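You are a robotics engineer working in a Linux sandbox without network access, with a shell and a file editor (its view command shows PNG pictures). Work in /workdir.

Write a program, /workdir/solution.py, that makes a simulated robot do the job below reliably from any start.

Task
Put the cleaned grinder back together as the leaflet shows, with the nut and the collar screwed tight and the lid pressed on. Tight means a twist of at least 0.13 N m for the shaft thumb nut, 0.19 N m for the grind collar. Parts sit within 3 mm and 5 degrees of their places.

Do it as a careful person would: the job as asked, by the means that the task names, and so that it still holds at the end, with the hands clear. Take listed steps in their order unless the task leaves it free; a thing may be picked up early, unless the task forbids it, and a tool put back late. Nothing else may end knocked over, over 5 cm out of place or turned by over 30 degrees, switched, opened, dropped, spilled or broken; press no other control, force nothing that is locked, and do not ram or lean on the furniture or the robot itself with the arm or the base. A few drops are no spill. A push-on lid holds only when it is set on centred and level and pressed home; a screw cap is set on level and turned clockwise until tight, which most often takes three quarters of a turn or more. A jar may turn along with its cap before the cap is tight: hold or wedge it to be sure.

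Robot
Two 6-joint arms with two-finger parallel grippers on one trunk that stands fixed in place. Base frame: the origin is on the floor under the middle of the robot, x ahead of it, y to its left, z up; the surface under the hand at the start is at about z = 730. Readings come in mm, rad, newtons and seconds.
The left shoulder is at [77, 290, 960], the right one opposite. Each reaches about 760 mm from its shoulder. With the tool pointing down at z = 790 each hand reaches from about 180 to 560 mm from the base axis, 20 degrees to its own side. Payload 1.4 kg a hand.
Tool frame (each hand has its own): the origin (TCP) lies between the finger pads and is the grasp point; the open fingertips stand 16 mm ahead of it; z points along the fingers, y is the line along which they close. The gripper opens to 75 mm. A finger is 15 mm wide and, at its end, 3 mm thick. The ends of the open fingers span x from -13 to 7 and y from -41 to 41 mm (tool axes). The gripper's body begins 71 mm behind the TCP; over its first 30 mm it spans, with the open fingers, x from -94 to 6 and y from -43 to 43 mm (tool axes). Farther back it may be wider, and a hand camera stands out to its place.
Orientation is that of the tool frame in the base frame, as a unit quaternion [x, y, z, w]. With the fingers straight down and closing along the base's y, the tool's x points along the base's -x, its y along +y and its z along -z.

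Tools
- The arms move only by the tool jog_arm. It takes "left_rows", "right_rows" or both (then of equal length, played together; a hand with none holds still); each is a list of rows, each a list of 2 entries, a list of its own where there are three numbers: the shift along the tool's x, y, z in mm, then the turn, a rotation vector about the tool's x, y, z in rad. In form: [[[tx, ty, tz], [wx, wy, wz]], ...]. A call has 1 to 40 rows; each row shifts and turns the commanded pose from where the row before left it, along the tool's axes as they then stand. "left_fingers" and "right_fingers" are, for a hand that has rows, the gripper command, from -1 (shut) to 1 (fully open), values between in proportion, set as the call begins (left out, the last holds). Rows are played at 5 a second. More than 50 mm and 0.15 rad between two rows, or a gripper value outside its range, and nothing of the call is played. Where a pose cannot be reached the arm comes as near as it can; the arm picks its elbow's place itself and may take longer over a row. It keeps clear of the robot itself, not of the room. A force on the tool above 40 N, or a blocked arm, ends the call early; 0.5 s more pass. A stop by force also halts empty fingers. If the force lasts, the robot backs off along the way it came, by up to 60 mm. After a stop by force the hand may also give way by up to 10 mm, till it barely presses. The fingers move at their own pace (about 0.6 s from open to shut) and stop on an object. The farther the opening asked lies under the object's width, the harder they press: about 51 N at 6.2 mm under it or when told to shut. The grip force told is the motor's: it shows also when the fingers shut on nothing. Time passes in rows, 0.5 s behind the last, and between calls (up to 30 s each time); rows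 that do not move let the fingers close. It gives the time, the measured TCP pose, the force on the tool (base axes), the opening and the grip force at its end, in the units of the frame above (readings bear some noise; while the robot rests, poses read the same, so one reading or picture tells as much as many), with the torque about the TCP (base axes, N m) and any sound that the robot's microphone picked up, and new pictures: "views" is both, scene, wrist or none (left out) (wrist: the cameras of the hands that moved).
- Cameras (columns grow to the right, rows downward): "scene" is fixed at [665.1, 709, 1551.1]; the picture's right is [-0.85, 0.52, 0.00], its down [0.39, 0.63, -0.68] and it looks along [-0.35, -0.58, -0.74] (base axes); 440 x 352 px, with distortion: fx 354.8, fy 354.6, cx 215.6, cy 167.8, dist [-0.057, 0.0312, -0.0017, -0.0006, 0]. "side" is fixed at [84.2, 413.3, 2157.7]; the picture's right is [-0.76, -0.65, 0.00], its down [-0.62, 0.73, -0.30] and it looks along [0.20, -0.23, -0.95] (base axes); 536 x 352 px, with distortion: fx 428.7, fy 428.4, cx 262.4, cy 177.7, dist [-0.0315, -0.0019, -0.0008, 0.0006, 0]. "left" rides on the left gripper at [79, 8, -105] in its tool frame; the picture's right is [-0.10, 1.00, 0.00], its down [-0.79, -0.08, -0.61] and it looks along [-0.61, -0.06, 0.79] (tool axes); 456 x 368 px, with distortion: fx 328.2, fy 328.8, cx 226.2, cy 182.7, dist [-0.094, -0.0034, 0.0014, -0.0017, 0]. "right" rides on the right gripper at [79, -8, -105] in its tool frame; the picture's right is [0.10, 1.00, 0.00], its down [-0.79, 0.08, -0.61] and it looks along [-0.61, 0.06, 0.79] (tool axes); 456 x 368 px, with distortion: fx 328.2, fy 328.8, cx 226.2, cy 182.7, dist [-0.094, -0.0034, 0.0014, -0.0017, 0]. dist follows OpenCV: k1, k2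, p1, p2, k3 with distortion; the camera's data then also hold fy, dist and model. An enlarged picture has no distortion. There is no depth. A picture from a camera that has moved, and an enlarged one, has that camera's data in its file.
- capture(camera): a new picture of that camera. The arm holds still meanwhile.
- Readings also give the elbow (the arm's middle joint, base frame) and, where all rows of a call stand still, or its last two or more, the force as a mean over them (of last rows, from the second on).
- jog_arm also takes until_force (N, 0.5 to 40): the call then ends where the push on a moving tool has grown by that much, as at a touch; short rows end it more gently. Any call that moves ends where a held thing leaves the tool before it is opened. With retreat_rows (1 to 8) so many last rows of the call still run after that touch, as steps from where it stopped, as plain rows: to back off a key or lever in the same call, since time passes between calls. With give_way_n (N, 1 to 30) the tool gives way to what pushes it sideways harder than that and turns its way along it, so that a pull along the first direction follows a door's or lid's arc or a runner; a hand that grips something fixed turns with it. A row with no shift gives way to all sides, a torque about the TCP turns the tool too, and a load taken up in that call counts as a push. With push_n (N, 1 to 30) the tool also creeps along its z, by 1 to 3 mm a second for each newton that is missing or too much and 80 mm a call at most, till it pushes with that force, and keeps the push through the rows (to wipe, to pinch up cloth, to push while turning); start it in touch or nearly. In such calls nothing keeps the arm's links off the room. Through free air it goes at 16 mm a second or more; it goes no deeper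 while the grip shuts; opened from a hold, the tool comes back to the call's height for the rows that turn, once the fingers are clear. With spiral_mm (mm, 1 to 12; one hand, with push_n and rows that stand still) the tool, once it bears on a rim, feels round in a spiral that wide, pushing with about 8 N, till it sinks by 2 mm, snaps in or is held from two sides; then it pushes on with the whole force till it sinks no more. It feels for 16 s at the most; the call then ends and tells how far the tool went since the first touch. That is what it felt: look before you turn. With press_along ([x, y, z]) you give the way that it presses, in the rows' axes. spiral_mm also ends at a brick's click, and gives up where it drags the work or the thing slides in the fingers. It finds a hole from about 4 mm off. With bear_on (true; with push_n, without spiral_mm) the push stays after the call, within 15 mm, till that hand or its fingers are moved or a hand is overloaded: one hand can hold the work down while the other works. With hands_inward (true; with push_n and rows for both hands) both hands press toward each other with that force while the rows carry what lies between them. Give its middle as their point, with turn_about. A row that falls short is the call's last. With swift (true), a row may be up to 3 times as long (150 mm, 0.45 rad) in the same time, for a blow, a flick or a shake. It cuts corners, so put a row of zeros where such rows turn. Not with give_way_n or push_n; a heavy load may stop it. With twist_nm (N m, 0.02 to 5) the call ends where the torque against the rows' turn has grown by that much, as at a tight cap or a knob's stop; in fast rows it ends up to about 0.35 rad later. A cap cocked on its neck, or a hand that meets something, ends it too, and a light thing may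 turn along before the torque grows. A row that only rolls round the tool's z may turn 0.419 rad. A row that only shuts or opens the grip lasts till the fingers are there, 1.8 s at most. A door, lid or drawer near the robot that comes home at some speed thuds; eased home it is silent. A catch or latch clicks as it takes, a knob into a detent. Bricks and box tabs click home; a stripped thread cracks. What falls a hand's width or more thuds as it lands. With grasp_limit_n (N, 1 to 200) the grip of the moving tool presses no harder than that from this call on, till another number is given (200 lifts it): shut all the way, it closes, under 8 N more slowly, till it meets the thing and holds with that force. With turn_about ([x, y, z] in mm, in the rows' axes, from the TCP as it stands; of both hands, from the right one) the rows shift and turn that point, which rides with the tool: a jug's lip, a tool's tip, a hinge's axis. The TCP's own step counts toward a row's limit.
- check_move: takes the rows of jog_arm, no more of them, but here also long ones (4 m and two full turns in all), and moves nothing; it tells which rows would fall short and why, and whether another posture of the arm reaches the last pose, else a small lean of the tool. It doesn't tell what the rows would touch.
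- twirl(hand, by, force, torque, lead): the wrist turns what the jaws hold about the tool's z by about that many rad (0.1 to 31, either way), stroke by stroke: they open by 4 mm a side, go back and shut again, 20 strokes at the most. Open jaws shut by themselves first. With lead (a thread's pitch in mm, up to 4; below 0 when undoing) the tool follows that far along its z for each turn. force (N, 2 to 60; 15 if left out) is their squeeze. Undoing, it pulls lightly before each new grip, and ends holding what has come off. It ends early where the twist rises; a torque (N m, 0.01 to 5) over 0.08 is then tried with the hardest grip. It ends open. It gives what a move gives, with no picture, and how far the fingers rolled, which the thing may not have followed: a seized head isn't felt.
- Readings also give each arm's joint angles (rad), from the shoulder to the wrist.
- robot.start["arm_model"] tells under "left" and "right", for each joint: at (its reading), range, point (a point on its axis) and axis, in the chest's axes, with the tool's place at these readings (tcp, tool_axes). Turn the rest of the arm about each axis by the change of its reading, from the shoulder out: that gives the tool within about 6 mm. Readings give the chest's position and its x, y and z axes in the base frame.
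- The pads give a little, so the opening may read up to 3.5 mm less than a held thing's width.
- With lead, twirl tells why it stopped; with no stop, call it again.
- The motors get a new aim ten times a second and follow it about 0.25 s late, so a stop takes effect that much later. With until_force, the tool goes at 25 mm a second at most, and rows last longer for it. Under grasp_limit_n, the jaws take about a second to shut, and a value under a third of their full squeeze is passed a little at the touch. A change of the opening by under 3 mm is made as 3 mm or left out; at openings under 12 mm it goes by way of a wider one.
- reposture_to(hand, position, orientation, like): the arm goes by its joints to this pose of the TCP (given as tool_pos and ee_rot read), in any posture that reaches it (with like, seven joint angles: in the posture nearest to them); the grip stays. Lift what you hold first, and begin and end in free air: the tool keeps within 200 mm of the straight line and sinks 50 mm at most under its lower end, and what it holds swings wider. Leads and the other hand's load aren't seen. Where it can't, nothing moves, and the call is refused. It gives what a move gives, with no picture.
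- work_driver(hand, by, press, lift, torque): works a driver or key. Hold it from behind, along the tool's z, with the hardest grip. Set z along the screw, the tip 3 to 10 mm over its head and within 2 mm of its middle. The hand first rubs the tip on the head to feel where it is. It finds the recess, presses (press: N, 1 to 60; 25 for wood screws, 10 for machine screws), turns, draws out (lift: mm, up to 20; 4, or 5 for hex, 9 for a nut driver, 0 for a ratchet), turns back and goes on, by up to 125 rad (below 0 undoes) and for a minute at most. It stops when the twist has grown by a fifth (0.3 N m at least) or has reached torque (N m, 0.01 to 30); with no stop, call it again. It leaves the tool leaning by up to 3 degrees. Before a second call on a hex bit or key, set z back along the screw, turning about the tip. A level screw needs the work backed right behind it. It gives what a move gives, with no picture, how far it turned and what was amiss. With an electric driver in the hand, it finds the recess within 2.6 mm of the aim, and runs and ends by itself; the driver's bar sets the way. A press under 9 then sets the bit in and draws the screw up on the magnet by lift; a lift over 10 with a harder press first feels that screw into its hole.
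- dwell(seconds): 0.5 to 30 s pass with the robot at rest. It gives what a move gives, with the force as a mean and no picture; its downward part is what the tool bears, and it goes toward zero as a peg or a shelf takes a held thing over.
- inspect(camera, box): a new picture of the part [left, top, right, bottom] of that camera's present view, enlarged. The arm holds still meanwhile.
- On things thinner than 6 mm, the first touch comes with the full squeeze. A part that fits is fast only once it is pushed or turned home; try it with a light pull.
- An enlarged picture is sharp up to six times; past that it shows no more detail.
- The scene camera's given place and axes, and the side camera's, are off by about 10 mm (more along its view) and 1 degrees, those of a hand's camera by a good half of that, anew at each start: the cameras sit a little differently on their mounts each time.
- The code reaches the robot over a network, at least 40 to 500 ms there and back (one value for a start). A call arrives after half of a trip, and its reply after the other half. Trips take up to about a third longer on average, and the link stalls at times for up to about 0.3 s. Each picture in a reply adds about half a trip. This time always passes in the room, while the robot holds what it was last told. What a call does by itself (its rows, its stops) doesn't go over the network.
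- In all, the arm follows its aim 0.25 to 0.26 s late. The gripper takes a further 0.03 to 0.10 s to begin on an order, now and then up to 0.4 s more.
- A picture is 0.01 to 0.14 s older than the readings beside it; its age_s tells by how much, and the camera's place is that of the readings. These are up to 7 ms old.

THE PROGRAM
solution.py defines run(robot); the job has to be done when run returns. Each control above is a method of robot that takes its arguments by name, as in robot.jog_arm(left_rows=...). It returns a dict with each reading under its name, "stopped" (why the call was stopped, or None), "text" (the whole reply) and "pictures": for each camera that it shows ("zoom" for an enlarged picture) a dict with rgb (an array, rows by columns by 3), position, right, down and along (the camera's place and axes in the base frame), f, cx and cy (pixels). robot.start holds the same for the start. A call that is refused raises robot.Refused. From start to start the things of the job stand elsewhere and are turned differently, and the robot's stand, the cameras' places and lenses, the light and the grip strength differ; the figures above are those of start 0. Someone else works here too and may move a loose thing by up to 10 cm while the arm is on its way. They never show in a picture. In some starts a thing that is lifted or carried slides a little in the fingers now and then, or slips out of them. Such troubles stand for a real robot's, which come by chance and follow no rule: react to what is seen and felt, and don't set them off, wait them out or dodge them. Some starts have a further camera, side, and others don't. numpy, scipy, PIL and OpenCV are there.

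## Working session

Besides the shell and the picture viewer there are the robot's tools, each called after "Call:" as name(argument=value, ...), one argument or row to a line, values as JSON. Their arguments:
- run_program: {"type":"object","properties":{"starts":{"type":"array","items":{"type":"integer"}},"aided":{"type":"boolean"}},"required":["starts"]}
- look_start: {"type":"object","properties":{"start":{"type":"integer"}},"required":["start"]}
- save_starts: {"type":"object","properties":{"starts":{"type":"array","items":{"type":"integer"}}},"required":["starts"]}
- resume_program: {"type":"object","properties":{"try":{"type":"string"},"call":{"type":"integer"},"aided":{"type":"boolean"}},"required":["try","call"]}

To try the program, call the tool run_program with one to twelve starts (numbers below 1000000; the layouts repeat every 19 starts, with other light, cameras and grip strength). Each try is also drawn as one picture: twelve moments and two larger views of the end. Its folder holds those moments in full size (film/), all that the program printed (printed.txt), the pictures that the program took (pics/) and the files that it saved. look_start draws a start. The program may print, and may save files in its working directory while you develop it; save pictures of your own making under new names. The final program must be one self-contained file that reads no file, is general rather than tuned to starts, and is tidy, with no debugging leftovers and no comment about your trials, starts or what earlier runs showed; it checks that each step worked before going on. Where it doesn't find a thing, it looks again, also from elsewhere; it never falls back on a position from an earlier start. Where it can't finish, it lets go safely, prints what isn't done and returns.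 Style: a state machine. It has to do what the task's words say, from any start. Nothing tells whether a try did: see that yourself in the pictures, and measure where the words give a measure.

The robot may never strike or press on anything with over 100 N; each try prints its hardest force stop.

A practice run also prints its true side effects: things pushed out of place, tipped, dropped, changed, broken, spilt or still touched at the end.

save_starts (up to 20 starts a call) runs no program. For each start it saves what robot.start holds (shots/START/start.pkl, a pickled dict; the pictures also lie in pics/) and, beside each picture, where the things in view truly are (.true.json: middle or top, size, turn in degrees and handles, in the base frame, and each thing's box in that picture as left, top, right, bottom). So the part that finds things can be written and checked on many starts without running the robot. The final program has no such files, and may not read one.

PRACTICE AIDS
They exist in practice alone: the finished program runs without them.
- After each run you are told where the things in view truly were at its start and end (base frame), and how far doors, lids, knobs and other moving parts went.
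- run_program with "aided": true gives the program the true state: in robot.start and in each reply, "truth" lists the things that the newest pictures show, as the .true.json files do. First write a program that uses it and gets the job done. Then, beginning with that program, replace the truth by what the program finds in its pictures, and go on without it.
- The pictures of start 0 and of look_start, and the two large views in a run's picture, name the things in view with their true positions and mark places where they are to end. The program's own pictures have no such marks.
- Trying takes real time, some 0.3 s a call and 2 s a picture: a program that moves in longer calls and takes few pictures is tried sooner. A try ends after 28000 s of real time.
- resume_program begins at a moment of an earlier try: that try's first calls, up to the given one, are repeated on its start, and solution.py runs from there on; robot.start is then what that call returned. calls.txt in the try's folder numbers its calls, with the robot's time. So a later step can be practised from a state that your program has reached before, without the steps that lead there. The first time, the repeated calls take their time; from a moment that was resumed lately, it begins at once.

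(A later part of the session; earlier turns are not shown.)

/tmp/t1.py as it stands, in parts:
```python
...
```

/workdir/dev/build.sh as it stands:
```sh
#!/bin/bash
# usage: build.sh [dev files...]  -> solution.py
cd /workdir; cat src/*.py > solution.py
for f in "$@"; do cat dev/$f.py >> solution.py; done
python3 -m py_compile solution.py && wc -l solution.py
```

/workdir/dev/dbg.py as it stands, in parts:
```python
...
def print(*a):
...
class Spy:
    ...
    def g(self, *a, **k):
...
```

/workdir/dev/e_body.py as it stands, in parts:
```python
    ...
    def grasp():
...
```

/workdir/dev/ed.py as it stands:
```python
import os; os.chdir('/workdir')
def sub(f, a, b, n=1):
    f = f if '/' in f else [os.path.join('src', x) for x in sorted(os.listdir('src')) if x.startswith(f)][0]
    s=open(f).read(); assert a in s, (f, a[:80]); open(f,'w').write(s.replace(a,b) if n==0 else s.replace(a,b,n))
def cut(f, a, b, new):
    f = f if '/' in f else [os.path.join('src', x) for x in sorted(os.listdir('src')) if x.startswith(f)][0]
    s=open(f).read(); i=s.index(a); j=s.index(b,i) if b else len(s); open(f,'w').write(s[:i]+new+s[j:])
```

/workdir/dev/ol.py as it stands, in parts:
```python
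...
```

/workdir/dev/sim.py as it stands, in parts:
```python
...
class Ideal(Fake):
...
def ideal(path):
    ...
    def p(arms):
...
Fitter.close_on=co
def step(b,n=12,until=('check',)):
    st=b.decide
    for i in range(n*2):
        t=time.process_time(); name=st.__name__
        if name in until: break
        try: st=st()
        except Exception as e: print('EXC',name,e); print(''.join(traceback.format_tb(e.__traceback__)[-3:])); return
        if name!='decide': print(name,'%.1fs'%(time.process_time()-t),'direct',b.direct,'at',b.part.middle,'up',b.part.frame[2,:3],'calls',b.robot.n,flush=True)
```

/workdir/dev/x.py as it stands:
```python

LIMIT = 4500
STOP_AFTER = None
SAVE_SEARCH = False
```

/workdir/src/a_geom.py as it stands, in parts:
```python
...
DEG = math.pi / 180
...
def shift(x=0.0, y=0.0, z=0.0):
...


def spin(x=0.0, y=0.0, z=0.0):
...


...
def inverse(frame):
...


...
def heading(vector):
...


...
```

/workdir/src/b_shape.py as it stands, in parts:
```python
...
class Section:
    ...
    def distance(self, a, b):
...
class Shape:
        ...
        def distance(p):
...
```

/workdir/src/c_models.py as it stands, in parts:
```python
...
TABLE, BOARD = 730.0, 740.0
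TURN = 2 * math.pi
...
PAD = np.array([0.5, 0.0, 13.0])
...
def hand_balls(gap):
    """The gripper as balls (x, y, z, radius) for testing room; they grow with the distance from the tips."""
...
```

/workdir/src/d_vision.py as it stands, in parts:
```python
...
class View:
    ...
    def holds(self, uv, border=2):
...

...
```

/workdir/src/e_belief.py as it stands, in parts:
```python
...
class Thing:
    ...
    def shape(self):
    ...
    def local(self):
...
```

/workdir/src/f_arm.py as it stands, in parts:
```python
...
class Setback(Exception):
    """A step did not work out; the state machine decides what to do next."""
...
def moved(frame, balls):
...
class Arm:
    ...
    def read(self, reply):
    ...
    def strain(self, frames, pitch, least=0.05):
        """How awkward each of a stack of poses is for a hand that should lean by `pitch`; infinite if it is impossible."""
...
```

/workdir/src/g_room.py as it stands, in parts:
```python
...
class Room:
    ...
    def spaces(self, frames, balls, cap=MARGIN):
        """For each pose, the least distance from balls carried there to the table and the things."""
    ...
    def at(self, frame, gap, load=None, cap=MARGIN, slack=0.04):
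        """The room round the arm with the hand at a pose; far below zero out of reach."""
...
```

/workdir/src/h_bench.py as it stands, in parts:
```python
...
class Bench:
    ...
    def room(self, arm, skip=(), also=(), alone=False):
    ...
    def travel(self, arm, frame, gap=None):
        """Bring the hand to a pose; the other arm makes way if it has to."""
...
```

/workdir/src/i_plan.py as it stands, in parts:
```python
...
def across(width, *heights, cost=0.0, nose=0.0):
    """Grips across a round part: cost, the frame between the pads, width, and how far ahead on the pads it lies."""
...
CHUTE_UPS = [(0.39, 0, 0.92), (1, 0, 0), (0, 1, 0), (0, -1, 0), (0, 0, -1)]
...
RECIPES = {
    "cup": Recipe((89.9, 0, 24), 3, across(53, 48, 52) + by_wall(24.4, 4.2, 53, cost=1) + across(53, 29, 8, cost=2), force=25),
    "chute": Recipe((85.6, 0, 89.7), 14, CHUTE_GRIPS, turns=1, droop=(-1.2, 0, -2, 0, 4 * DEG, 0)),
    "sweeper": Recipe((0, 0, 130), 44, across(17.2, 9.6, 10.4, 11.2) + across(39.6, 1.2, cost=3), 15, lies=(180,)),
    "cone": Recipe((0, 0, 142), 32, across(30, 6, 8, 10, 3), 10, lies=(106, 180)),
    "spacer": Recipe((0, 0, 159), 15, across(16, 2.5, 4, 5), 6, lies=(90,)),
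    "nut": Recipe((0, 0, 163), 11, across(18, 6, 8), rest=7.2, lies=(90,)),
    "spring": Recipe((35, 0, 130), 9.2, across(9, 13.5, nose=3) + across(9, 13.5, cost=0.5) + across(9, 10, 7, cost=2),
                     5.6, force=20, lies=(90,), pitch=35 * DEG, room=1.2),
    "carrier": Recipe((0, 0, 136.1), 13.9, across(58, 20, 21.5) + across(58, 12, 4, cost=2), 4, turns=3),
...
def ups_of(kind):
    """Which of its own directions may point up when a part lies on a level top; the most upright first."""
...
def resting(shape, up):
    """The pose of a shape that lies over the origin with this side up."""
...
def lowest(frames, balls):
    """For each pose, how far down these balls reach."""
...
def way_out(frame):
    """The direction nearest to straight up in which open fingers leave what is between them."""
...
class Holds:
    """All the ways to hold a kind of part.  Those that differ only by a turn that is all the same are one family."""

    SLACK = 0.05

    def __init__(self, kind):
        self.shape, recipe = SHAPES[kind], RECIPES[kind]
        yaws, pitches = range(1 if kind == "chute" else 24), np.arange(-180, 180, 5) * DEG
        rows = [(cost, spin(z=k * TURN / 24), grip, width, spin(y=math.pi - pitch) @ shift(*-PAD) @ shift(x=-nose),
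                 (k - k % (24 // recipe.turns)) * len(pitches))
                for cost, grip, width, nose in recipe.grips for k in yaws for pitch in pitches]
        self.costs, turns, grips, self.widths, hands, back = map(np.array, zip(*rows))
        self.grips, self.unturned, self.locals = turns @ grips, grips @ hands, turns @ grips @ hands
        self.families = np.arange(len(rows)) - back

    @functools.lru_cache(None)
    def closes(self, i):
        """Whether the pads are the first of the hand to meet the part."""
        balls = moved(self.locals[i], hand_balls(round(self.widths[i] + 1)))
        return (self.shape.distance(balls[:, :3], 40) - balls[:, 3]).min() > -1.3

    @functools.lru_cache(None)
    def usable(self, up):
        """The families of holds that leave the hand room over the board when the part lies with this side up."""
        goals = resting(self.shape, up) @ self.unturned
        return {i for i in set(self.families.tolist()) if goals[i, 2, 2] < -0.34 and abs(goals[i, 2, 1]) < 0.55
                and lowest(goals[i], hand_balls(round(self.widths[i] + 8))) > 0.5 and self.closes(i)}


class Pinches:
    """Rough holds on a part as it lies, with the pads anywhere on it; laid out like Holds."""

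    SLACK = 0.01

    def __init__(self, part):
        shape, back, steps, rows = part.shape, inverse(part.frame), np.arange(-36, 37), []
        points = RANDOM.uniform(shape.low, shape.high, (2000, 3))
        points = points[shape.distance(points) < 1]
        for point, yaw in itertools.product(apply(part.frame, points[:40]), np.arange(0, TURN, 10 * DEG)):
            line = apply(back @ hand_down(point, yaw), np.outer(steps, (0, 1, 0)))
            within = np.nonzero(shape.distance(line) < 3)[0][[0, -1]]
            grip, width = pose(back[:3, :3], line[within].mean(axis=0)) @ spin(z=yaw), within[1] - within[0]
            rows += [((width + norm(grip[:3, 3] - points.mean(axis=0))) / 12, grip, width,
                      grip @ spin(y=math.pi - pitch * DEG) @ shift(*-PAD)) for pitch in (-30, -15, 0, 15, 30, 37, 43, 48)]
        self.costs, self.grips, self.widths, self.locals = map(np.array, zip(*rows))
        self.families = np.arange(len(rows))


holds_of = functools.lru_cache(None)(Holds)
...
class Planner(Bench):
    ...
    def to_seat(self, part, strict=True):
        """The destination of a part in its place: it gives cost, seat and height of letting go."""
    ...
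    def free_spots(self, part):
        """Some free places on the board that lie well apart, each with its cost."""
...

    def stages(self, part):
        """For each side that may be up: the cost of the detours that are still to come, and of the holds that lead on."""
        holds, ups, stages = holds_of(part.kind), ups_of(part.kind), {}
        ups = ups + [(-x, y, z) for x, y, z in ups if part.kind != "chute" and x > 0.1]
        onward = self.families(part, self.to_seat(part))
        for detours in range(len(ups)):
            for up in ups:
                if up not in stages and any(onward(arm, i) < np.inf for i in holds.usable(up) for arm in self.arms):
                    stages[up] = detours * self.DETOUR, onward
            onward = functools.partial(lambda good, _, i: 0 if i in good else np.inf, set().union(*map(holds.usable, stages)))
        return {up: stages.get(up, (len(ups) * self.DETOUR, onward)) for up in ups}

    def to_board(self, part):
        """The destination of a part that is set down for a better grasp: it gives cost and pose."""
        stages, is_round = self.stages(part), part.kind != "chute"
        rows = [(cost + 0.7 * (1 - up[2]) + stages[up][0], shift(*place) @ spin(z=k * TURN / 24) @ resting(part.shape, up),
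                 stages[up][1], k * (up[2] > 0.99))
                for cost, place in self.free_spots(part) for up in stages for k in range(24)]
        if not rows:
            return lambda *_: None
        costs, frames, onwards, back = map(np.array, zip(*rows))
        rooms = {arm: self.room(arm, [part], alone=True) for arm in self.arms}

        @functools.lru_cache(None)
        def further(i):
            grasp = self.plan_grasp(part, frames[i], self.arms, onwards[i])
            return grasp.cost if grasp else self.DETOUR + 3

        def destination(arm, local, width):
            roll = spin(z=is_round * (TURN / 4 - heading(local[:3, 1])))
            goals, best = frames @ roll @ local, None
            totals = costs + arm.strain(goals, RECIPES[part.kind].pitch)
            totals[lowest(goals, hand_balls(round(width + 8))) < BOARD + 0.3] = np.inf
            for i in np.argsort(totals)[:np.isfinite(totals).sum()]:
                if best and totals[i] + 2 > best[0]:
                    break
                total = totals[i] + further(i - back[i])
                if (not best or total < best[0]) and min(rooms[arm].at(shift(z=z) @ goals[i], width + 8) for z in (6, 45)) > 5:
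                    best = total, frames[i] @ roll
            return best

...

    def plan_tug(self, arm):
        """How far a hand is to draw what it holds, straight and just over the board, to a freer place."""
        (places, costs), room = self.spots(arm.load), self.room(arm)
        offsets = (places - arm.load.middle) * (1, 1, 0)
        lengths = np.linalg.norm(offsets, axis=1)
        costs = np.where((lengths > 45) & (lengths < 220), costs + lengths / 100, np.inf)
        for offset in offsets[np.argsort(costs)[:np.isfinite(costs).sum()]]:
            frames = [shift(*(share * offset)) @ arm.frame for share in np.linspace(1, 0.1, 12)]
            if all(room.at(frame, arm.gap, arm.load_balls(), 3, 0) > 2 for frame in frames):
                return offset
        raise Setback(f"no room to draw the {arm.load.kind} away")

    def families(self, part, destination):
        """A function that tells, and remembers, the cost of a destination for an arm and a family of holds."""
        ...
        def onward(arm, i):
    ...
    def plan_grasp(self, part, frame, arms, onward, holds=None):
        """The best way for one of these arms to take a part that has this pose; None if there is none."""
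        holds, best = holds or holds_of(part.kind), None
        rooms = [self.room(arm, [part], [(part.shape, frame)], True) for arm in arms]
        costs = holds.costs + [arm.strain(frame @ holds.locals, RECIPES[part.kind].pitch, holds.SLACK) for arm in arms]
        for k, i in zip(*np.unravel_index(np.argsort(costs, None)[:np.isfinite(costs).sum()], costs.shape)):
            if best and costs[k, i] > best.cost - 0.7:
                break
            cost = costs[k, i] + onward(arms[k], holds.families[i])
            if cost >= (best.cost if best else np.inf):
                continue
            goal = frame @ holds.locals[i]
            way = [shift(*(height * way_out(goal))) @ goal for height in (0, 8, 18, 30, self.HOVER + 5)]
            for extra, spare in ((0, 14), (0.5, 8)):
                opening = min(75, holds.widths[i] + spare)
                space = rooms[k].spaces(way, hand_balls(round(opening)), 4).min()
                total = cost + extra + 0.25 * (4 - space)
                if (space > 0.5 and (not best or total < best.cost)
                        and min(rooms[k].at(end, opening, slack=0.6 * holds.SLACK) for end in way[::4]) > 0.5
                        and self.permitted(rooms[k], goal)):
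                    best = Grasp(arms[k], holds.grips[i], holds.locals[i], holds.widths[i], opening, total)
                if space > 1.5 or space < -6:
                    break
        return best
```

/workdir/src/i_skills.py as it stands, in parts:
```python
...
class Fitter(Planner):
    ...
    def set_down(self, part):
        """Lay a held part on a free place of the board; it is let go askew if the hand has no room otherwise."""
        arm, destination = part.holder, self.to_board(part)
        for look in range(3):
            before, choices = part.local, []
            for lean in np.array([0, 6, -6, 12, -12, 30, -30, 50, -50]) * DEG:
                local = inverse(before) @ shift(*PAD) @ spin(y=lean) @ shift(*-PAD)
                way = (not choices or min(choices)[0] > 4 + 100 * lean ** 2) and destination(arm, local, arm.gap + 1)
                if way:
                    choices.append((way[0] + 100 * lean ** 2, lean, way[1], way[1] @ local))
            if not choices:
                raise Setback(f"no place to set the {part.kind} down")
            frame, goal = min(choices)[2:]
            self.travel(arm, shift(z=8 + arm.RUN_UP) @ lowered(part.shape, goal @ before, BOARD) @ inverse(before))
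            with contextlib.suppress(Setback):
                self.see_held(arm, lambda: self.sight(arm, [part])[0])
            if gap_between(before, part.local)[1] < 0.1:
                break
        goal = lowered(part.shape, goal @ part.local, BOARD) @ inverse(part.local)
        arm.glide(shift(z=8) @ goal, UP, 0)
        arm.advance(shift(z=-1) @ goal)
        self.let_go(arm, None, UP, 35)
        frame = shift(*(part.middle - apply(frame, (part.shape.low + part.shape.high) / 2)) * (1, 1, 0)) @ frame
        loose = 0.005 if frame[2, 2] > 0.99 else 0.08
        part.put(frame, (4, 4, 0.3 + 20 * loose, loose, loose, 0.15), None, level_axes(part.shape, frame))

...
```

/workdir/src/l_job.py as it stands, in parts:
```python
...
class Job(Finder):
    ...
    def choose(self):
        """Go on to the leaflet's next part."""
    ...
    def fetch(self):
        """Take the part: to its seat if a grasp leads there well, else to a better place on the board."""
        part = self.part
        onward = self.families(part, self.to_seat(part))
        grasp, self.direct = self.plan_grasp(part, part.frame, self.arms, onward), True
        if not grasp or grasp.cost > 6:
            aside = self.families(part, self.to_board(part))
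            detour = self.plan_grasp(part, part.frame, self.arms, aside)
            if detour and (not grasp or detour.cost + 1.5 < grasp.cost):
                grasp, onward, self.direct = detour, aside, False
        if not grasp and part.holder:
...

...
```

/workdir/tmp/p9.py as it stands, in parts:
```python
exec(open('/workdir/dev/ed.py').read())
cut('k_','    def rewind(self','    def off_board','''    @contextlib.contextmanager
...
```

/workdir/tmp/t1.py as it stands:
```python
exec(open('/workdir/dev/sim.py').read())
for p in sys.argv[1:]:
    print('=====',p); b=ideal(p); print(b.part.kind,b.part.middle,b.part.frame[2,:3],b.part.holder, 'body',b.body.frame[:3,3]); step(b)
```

```bash
cd /workdir && export OMP_NUM_THREADS=1 OPENBLAS_NUM_THREADS=1 && sed -n 1,52p src/g_room.py; cat > tmp/t2.py <<'E'
exec(open('/workdir/dev/sim.py').read())
b=ideal('040_start10/sb_01.pkl'); p=b.part
print({k:v[0] for k,v in b.stages(p).items()})
H=holds_of('chute'); on=b.families(p,b.to_seat(p))
for up in CHUTE_UPS:
    u=H.usable(up); print(up,len(u),[(a.side[0],np.round(H.grips[i][:3,3]).tolist(),np.round(H.locals[i][:3,2],2).tolist(),np.round(H.locals[i][:3,1],2).tolist(),np.round((resting(p.shape,up)@H.unturned[i])[2,:3],2).tolist()) for i in u for a in b.arms if on(a,i)<np.inf][:6])
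E
python3 tmp/t2.py
```

```text
# ---------------------------------------------------------------- keeping clear

class Room:
    """What one arm has to keep clear of: the table, the things, the robot's trunk and the other arm."""

    MARGIN = 14.0

    def __init__(self, arm, placed, other=None):
        """`placed` are (shape, pose) pairs, `other` the balls of the other arm."""
        self.arm, self.other = arm, other
        self.solids = [(shape, inverse(frame)) for shape, frame in placed]
        corners = np.array([apply(frame, list(itertools.product(*zip(shape.low, shape.high)))) for shape, frame in placed])
        self.lows, self.highs = corners.reshape(-1, 8, 3).min(axis=1), corners.reshape(-1, 8, 3).max(axis=1)

    def spaces(self, frames, balls, cap=MARGIN):
        """For each pose, the least distance from balls carried there to the table and the things."""
        frames = np.reshape(frames, (-1, 4, 4))
        points = (balls[:, :3] @ frames[:, :3, :3].transpose(0, 2, 1) + frames[:, None, :3, 3]).reshape(-1, 3)
        radii = np.tile(balls[:, 3], len(frames))
        least = np.minimum(points[:, 2] - radii - TABLE, cap)
        low, high = (points.T - radii).min(axis=1) - cap, (points.T + radii).max(axis=1) + cap
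        for i in np.nonzero(((self.lows < high) & (self.highs > low)).all(axis=1))[0]:
            shape, back = self.solids[i]
            least = np.minimum(least, shape.distance(apply(back, points), cap + radii) - radii)
        return least.reshape(len(frames), -1).min(axis=1)

    def from_robot(self, q):
        """The least distance from the robot's stand and from the other arm."""
        balls = self.arm.balls(q)[6:]
        least = (SHAPES["trunk"].distance(balls[:, :3], 120) - balls[:, 3]).min() + 6
        if self.other is not None:
            least = min(least, (cdist(balls[:, :3], self.other[:, :3]) - balls[:, 3:] - self.other[:, 3]).min())
        return float(least)

    def clearance(self, q, gap, load=None, cap=MARGIN, frame=None):
        """The room round the arm at these joint angles; `load` are the balls of what it holds."""
        frame = self.arm.frame_at(q) if frame is None else frame
        balls = self.arm.balls(q, gap, frame)
        if load is not None:
            balls = np.vstack([balls, moved(frame, load)])
        return min(self.spaces(np.eye(4), balls, cap)[0], self.from_robot(q))

    def at(self, frame, gap, load=None, cap=MARGIN, slack=0.04):
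        """The room round the arm with the hand at a pose; far below zero out of reach."""
        q = self.arm.joints_for(frame)
        return self.clearance(q, gap, load, cap, frame) if self.arm.chain.slack(q) > slack else -100.0

    def routes(self, goal, gap, load=None):
        """Clear ways from where the arm is to a goal, as closely spaced joint angles; the plainest first."""
        chain, start = self.arm.chain, self.arm.q
{(0.39, 0, 0.92): 0.0, (1, 0, 0): 0.0, (0, 1, 0): 0.0, (0, -1, 0): 0.0, (0, 0, -1): 15.0}
(0.39, 0, 0.92) 309 [('r', [0.0, 0.0, 6.0], [-0.3, 0.17, -0.94], [0.5, 0.87, 0.0], [-0.0, 0.2, -0.98]), ('r', [0.0, 0.0, 6.0], [-0.22, 0.13, -0.97], [0.5, 0.87, 0.0], [-0.09, 0.2, -0.98]), ('r', [0.0, 0.0, 6.0], [-0.68, 0.18, -0.71], [0.26, 0.97, 0.0], [0.38, 0.1, -0.92]), ('r', [0.0, 0.0, 6.0], [-0.62, 0.17, -0.77], [0.26, 0.97, 0.0], [0.3, 0.1, -0.95]), ('r', [0.0, 0.0, 6.0], [-0.55, 0.15, -0.82], [0.26, 0.97, 0.0], [0.22, 0.1, -0.97]), ('r', [0.0, 0.0, 6.0], [-0.48, 0.13, -0.87], [0.26, 0.97, 0.0], [0.13, 0.1, -0.99])]
(1, 0, 0) 582 [('r', [0.0, 0.0, 6.0], [-0.74, 0.2, -0.64], [0.26, 0.97, 0.0], [-0.62, 0.26, -0.74]), ('r', [0.0, 0.0, 6.0], [-0.68, 0.18, -0.71], [0.26, 0.97, 0.0], [-0.68, 0.26, -0.68]), ('r', [0.0, 0.0, 6.0], [-0.62, 0.17, -0.77], [0.26, 0.97, 0.0], [-0.74, 0.26, -0.62]), ('r', [0.0, 0.0, 6.0], [-0.55, 0.15, -0.82], [0.26, 0.97, 0.0], [-0.79, 0.26, -0.55]), ('r', [0.0, 0.0, 6.0], [-0.48, 0.13, -0.87], [0.26, 0.97, 0.0], [-0.84, 0.26, -0.48]), ('l', [-14.0, 0.0, 33.0], [-0.64, 0.0, -0.77], [-0.0, -1.0, 0.0], [0.77, -0.0, -0.64])]
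(0, 1, 0) 98 [('r', [0.0, 0.0, 14.0], [0.24, -0.91, -0.34], [-0.97, -0.26, 0.0], [-0.33, -0.26, -0.91])]
(0, -1, 0) 98 [('l', [0.0, 0.0, 14.0], [0.24, 0.91, -0.34], [0.97, -0.26, 0.0], [-0.33, 0.26, -0.91])]
(0, 0, -1) 1096 []
```

```bash
cd /workdir && for s in 0 1 2 4 5 7 10 12; do echo "== $s"; grep -E '^(== (fetch|lay_aside|seat)|! )' runs/040_start$s/dbg.txt | awk '{printf "%s ", ($1=="!") ? "!" : substr($2,1,1) ":" $3} END {print ""}' | cut -c1-900; done; grep -i chute truth_all.txt | head -20
```

```text
== 0
f:cup s:cup f:chute s:chute f:sweeper s:sweeper f:cone s:cone f:spacer s:spacer f:nut s:nut f:spring s:spring ! f:spring ! f:spring ! f:spring ! ! ! f:spring ! ! f:spring ! ! ! ! ! ! ! 
== 1
f:cup s:cup f:chute ! f:chute ! f:chute ! f:chute ! f:chute ! f:chute ! f:chute ! f:chute ! f:chute ! f:chute ! f:chute ! f:chute ! f:chute ! f:chute ! f:chute ! 
== 2
f:cup s:cup f:chute l:chute f:chute s:chute f:sweeper s:sweeper f:cone s:cone f:spacer s:spacer f:nut s:nut f:spring ! f:spring s:spring f:spring s:spring ! f:spring ! ! f:spring ! f:spring s:spring f:carrier s:carrier f:ring s:ring f:collar s:collar f:guard s:guard f:hopper s:hopper f:bellows s:bellows ! l:bellows f:bellows s:bellows ! l:bellows ! l:bellows ! l:bellows ! l:bellows ! l:bellows ! l:bellows ! 
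== 4
f:cup s:cup f:chute s:chute f:sweeper s:sweeper f:cone s:cone f:spacer s:spacer f:nut s:nut f:spring s:spring f:spring s:spring f:spring s:spring f:carrier s:carrier f:ring s:ring f:collar s:collar f:guard s:guard f:hopper s:hopper f:bellows s:bellows ! l:bellows f:bellows ! f:bellows s:bellows ! ! ! ! ! ! ! ! ! ! ! ! 
== 5
f:cup s:cup f:chute s:chute f:sweeper s:sweeper f:cone ! f:cone s:cone f:spacer s:spacer f:nut s:nut f:spring s:spring f:spring s:spring f:spring s:spring f:carrier s:carrier ! f:carrier s:carrier f:ring s:ring f:collar s:collar f:guard s:guard f:hopper s:hopper f:bellows s:bellows ! l:bellows f:bellows ! f:bellows s:bellows ! ! ! ! ! ! ! ! ! ! ! ! 
== 7
f:cup ! f:cup s:cup f:chute ! f:chute s:chute f:sweeper s:sweeper f:cone s:cone f:spacer s:spacer f:nut s:nut f:spring s:spring f:spring s:spring f:spring s:spring f:carrier s:carrier f:ring s:ring f:collar s:collar f:guard ! ! ! ! ! f:guard ! ! ! ! f:guard ! ! f:guard ! ! f:guard ! ! 
== 10
f:cup s:cup f:chute ! f:chute ! f:chute ! f:chute ! f:chute ! f:chute ! f:chute ! f:chute ! f:chute ! f:chute ! f:chute ! f:chute ! f:chute ! f:chute ! f:chute ! 
== 12
f:cup s:cup f:chute ! f:chute l:chute f:chute l:chute f:chute l:chute f:chute l:chute f:chute l:chute f:chute l:chute f:chute l:chute f:chute l:chute f:chute l:chute f:chute l:chute f:chute l:chute f:chute l:chute f:chute l:chute f:chute l:chute 
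  grinder chute        [319, 210, 757] [22, 50, 40] yaw -172 tilt 23 [729, 785] 
  grinder chute        [649, 15, 757] [22, 50, 40] yaw -4 tilt 23 [729, 785] 
  grinder chute        [257, 111, 741] [22, 50, 40] yaw -151 tilt 90 [730, 752] 
  grinder chute        [260, 258, 757] [22, 50, 40] yaw 22 tilt 23 [729, 785] 
  grinder chute        [444, 210, 761] [22, 50, 40] yaw -90 tilt 3 [740, 782] 
  grinder chute        [302, 195, 741] [22, 50, 40] yaw -177 tilt 90 [730, 752] 
  grinder chute        [236, -113, 750] [22, 50, 40] yaw -88 tilt 4 [728, 771] 
  grinder chute        [207, 203, 757] [22, 50, 40] yaw 138 tilt 23 [729, 785] 
  grinder chute        [226, 22, 755] [22, 50, 40] yaw 134 tilt 90 [730, 780] 
  grinder chute        [277, 129, 755] [22, 50, 40] yaw 22 tilt 90 [730, 780] 
  grinder chute        [677, 65, 744] [22, 50, 40] yaw 138 tilt 90 [728, 760] 
  grinder chute        [494, -8, 757] [22, 50, 40] yaw 177 tilt 23 [729, 785] 
  grinder chute        [178, -26, 741] [22, 50, 40] yaw -30 tilt 90 [730, 752] 
  grinder chute        [208, 222, 757] [22, 50, 40] yaw 9 tilt 23 [729, 785] 
  grinder chute        [243, 271, 757] [22, 50, 40] yaw 176 tilt 23 [729, 785] 
  grinder chute        [299, 52, 750] [22, 50, 40] yaw -84 tilt 4 [728, 771] 
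  grinder chute        [691, 231, 741] [22, 50, 40] yaw 160 tilt 90 [730, 752] 
  grinder chute        [218, 66, 755] [22, 50, 40] yaw 37 tilt 90 [730, 780] 
  grinder chute        [295, 231, 757] [22, 50, 40] yaw -6 tilt 23 [729, 785] 
```

```bash
cd /workdir && export OMP_NUM_THREADS=1 OPENBLAS_NUM_THREADS=1 && python3 - <<'E'
exec(open('/workdir/dev/ed.py').read())
P='src/i_plan.py'
sub(P,'''across(9, 13.5, nose=3) + across(9, 13.5, cost=0.5) + across(9, 10, 7, cost=2),
                     5.6, force=20, lies=(90,), pitch=35 * DEG, room=1.2),''','''across(9, 13.5, nose=3) + across(9, 13.5, cost=0.5) + across(9, 10, 7, cost=2)
                     + across(9, 11, cost=2.5, nose=5.5), 5.6, force=20, lies=(90,), pitch=35 * DEG, room=1.2),''')
cut(P,'''    @functools.lru_cache(None)
    def closes(self, i):''','''class Pinches:''','''    def space(self, hand, opening):
        """How far a hand with this pose in the part's frame stays from the part."""
        balls = moved(hand, hand_balls(round(opening)))
        return (self.shape.distance(balls[:, :3], 40) - balls[:, 3]).min()

    @functools.lru_cache(None)
    def closes(self, i):
        """Whether the pads are the first of the hand to meet the part."""
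        return self.space(self.locals[i], self.widths[i] + 1) > -1.3

    @functools.lru_cache(None)
    def usable(self, up):
        """The families of holds that leave the hand room to come and go when the part lies with this side up."""
        frame = resting(self.shape, up)
        goals, openings = frame @ self.unturned, self.widths + 8
        return {i for i in set(self.families.tolist()) if goals[i, 2, 2] < -0.34 and abs(goals[i, 2, 1]) < 0.55
                and lowest(goals[i], hand_balls(round(openings[i]))) > 0.5 and self.closes(i)
                and all(self.space(inverse(frame) @ shift(*(height * way_out(goals[i]))) @ goals[i], openings[i]) > 0.5
                        for height in (0, 8, 18))}


''')
sub(P,"return grasp.cost if grasp else self.DETOUR + 3","return grasp.cost if grasp else 2 * self.DETOUR + 3")
sub(P,'''            cost = costs[k, i] + onward(arms[k], holds.families[i])
            if cost >= (best.cost if best else np.inf):
                continue
            goal = frame @ holds.locals[i]
''','''            goal = frame @ holds.locals[i]
            if not best and rooms[k].spaces(goal, hand_balls(round(holds.widths[i] + 8)), 1)[0] < 0.5:
                continue
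            cost = costs[k, i] + onward(arms[k], holds.families[i])
            if cost >= (best.cost if best else np.inf):
                continue
''')
E
sed -i 's/^    st=b.decide$/    st=b.decide; print({k:v[0] for k,v in b.stages(b.part).items()})/; s/def step(b,n=12/def step(b,n=9/' dev/sim.py
(timeout 550 python3 tmp/t1.py 040_start10/sb_01.pkl 040_start12/sb_01.pkl > tmp/o1.txt 2>&1 &  timeout 550 python3 tmp/t1.py 040_start0/sb_02.pkl  > tmp/o2.txt 2>&1; wait); cat tmp/o1.txt tmp/o2.txt
```

```text
===== 040_start10/sb_01.pkl
chute [678.83  53.02 741.51] [-0.18 -0.98 -0.01] None body [514.53 -12.04 740.2 ]
{(0.39, 0, 0.92): 0.0, (1, 0, 0): 0.0, (0, 1, 0): 30.0, (0, -1, 0): 30.0, (0, 0, -1): 15.0}
fetch 0.8s direct True at [678.83  53.02 741.51] up [-0.18 -0.98 -0.01] calls 0
   grasp left cost 6.5 width 25.0 pad [-32.17  -9.72  32.66] pitch 48
draw_out 1.0s direct False at [613.96 238.13 754.34] up [-0.18 -0.98 -0.01] calls 12
   grasp left cost 23.7 width 22.0 pad [-0.  0.  6.] pitch 35
fetch 3.1s direct False at [613.03 239.86 787.39] up [-0.18 -0.98 -0.01] calls 19
lay_aside 1.3s direct False at [383.74 115.31 759.98] up [-0.  0. -1.] calls 25
   grasp left cost 9.4 width 22.0 pad [0. 0. 6.] pitch 55
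fetch 35.9s direct False at [384.74 114.85 791.7 ] up [-0.  0. -1.] calls 32
lay_aside 2.6s direct False at [383.36 115.46 765.33] up [1. 0. 0.] calls 38
   grasp left cost 3.7 width 21.5 pad [-14.   0.  33.] pitch 45
fetch 0.4s direct True at [382.44 116.67 796.57] up [ 1.  0. -0.] calls 45
seat 0.4s direct True at [443.15 -11.12 848.89] up [-0.07  0.    1.  ] calls 55
===== 040_start12/sb_01.pkl
chute [174.88 -26.68 741.69] [0.01 1.   0.01] None body [ 240.72 -136.12  741.43]
{(0.39, 0, 0.92): 0.0, (1, 0, 0): 0.0, (0, 1, 0): 30.0, (0, -1, 0): 0.0, (0, 0, -1): 15.0}
fetch 16.4s direct True at [174.88 -26.68 741.69] up [0.01 1.   0.01] calls 0
   grasp left cost 4.6 width 15.0 pad [-1.72 10.58 -0.03] pitch 0
draw_out 2.5s direct False at [239.71  -5.84 750.13] up [0.01 1.   0.01] calls 14
   grasp right cost 23.8 width 22.0 pad [0. 0. 6.] pitch 36
fetch 44.2s direct False at [239.48  -5.9  781.57] up [0.01 1.   0.01] calls 22
lay_aside 2.4s direct False at [ 469.59 -107.4   759.89] up [-0.  0. -1.] calls 28
   grasp right cost 11.9 width 22.0 pad [ 0.  0. 14.] pitch 50
fetch 68.4s direct False at [ 471.47 -106.94  792.64] up [-0. -0. -1.] calls 35
lay_aside 21.8s direct False at [ 469.47 -107.42  765.24] up [1. 0. 0.] calls 41
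   grasp left cost 4.2 width 21.5 pad [-14.   0.  33.] pitch 35
fetch 52.7s direct False at [ 470.6  -108.46  798.89] up [ 1.    0.   -0.01] calls 49
lay_aside 2.9s direct False at [ 469.53 -107.19  757.02] up [0.39 0.   0.92] calls 55
   grasp right cost 1.1 width 21.5 pad [-14.   0.  33.] pitch 13
fetch 0.2s direct True at [ 470.99 -106.5   789.94] up [ 0.39 -0.    0.92] calls 63
===== 040_start0/sb_02.pkl
spring [478.98  86.89 744.15] [ 1.    0.   -0.05] None body [450.15  14.04 740.44]
{(0.0, 0, 1.0): 0.0, (1.0, 0, 6.123233995736766e-17): 45.0, (-1.0, 0, 6.123233995736766e-17): 45.0}
fetch 2.3s direct True at [478.98  86.89 744.15] up [ 1.    0.   -0.05] calls 0
   grasp left cost 2.7 width 11.0 pad [4.18 0.35 6.81] pitch 37
draw_out 1.7s direct False at [346.82 121.49 744.9 ] up [ 1.   -0.01 -0.05] calls 12
   grasp right cost 82.8 width 9.0 pad [ 3.15 -0.   15.51] pitch 32
fetch 94.0s direct False at [348.1  122.87 778.  ] up [ 1.   -0.   -0.04] calls 20
lay_aside 34.2s direct False at [328.58 -29.29 744.49] up [1. 0. 0.] calls 26
   grasp right cost 82.4 width 9.0 pad [ 3.15 -0.   15.51] pitch 35
fetch 95.8s direct False at [330.11 -27.78 776.83] up [1.   0.   0.01] calls 33
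lay_aside 32.3s direct False at [328.58 -29.29 744.49] up [ 1. -0.  0.] calls 39
   grasp right cost 82.4 width 9.0 pad [ 3.15 -0.   15.51] pitch 35
fetch 84.0s direct False at [330.11 -27.79 776.83] up [ 1.   -0.    0.01] calls 46
lay_aside 31.2s direct False at [328.58 -29.29 744.49] up [ 1. -0.  0.] calls 52
   grasp right cost 82.4 width 9.0 pad [ 3.15 -0.   15.51] pitch 35
fetch 89.9s direct False at [330.11 -27.79 776.83] up [ 1.   -0.    0.01] calls 59
```

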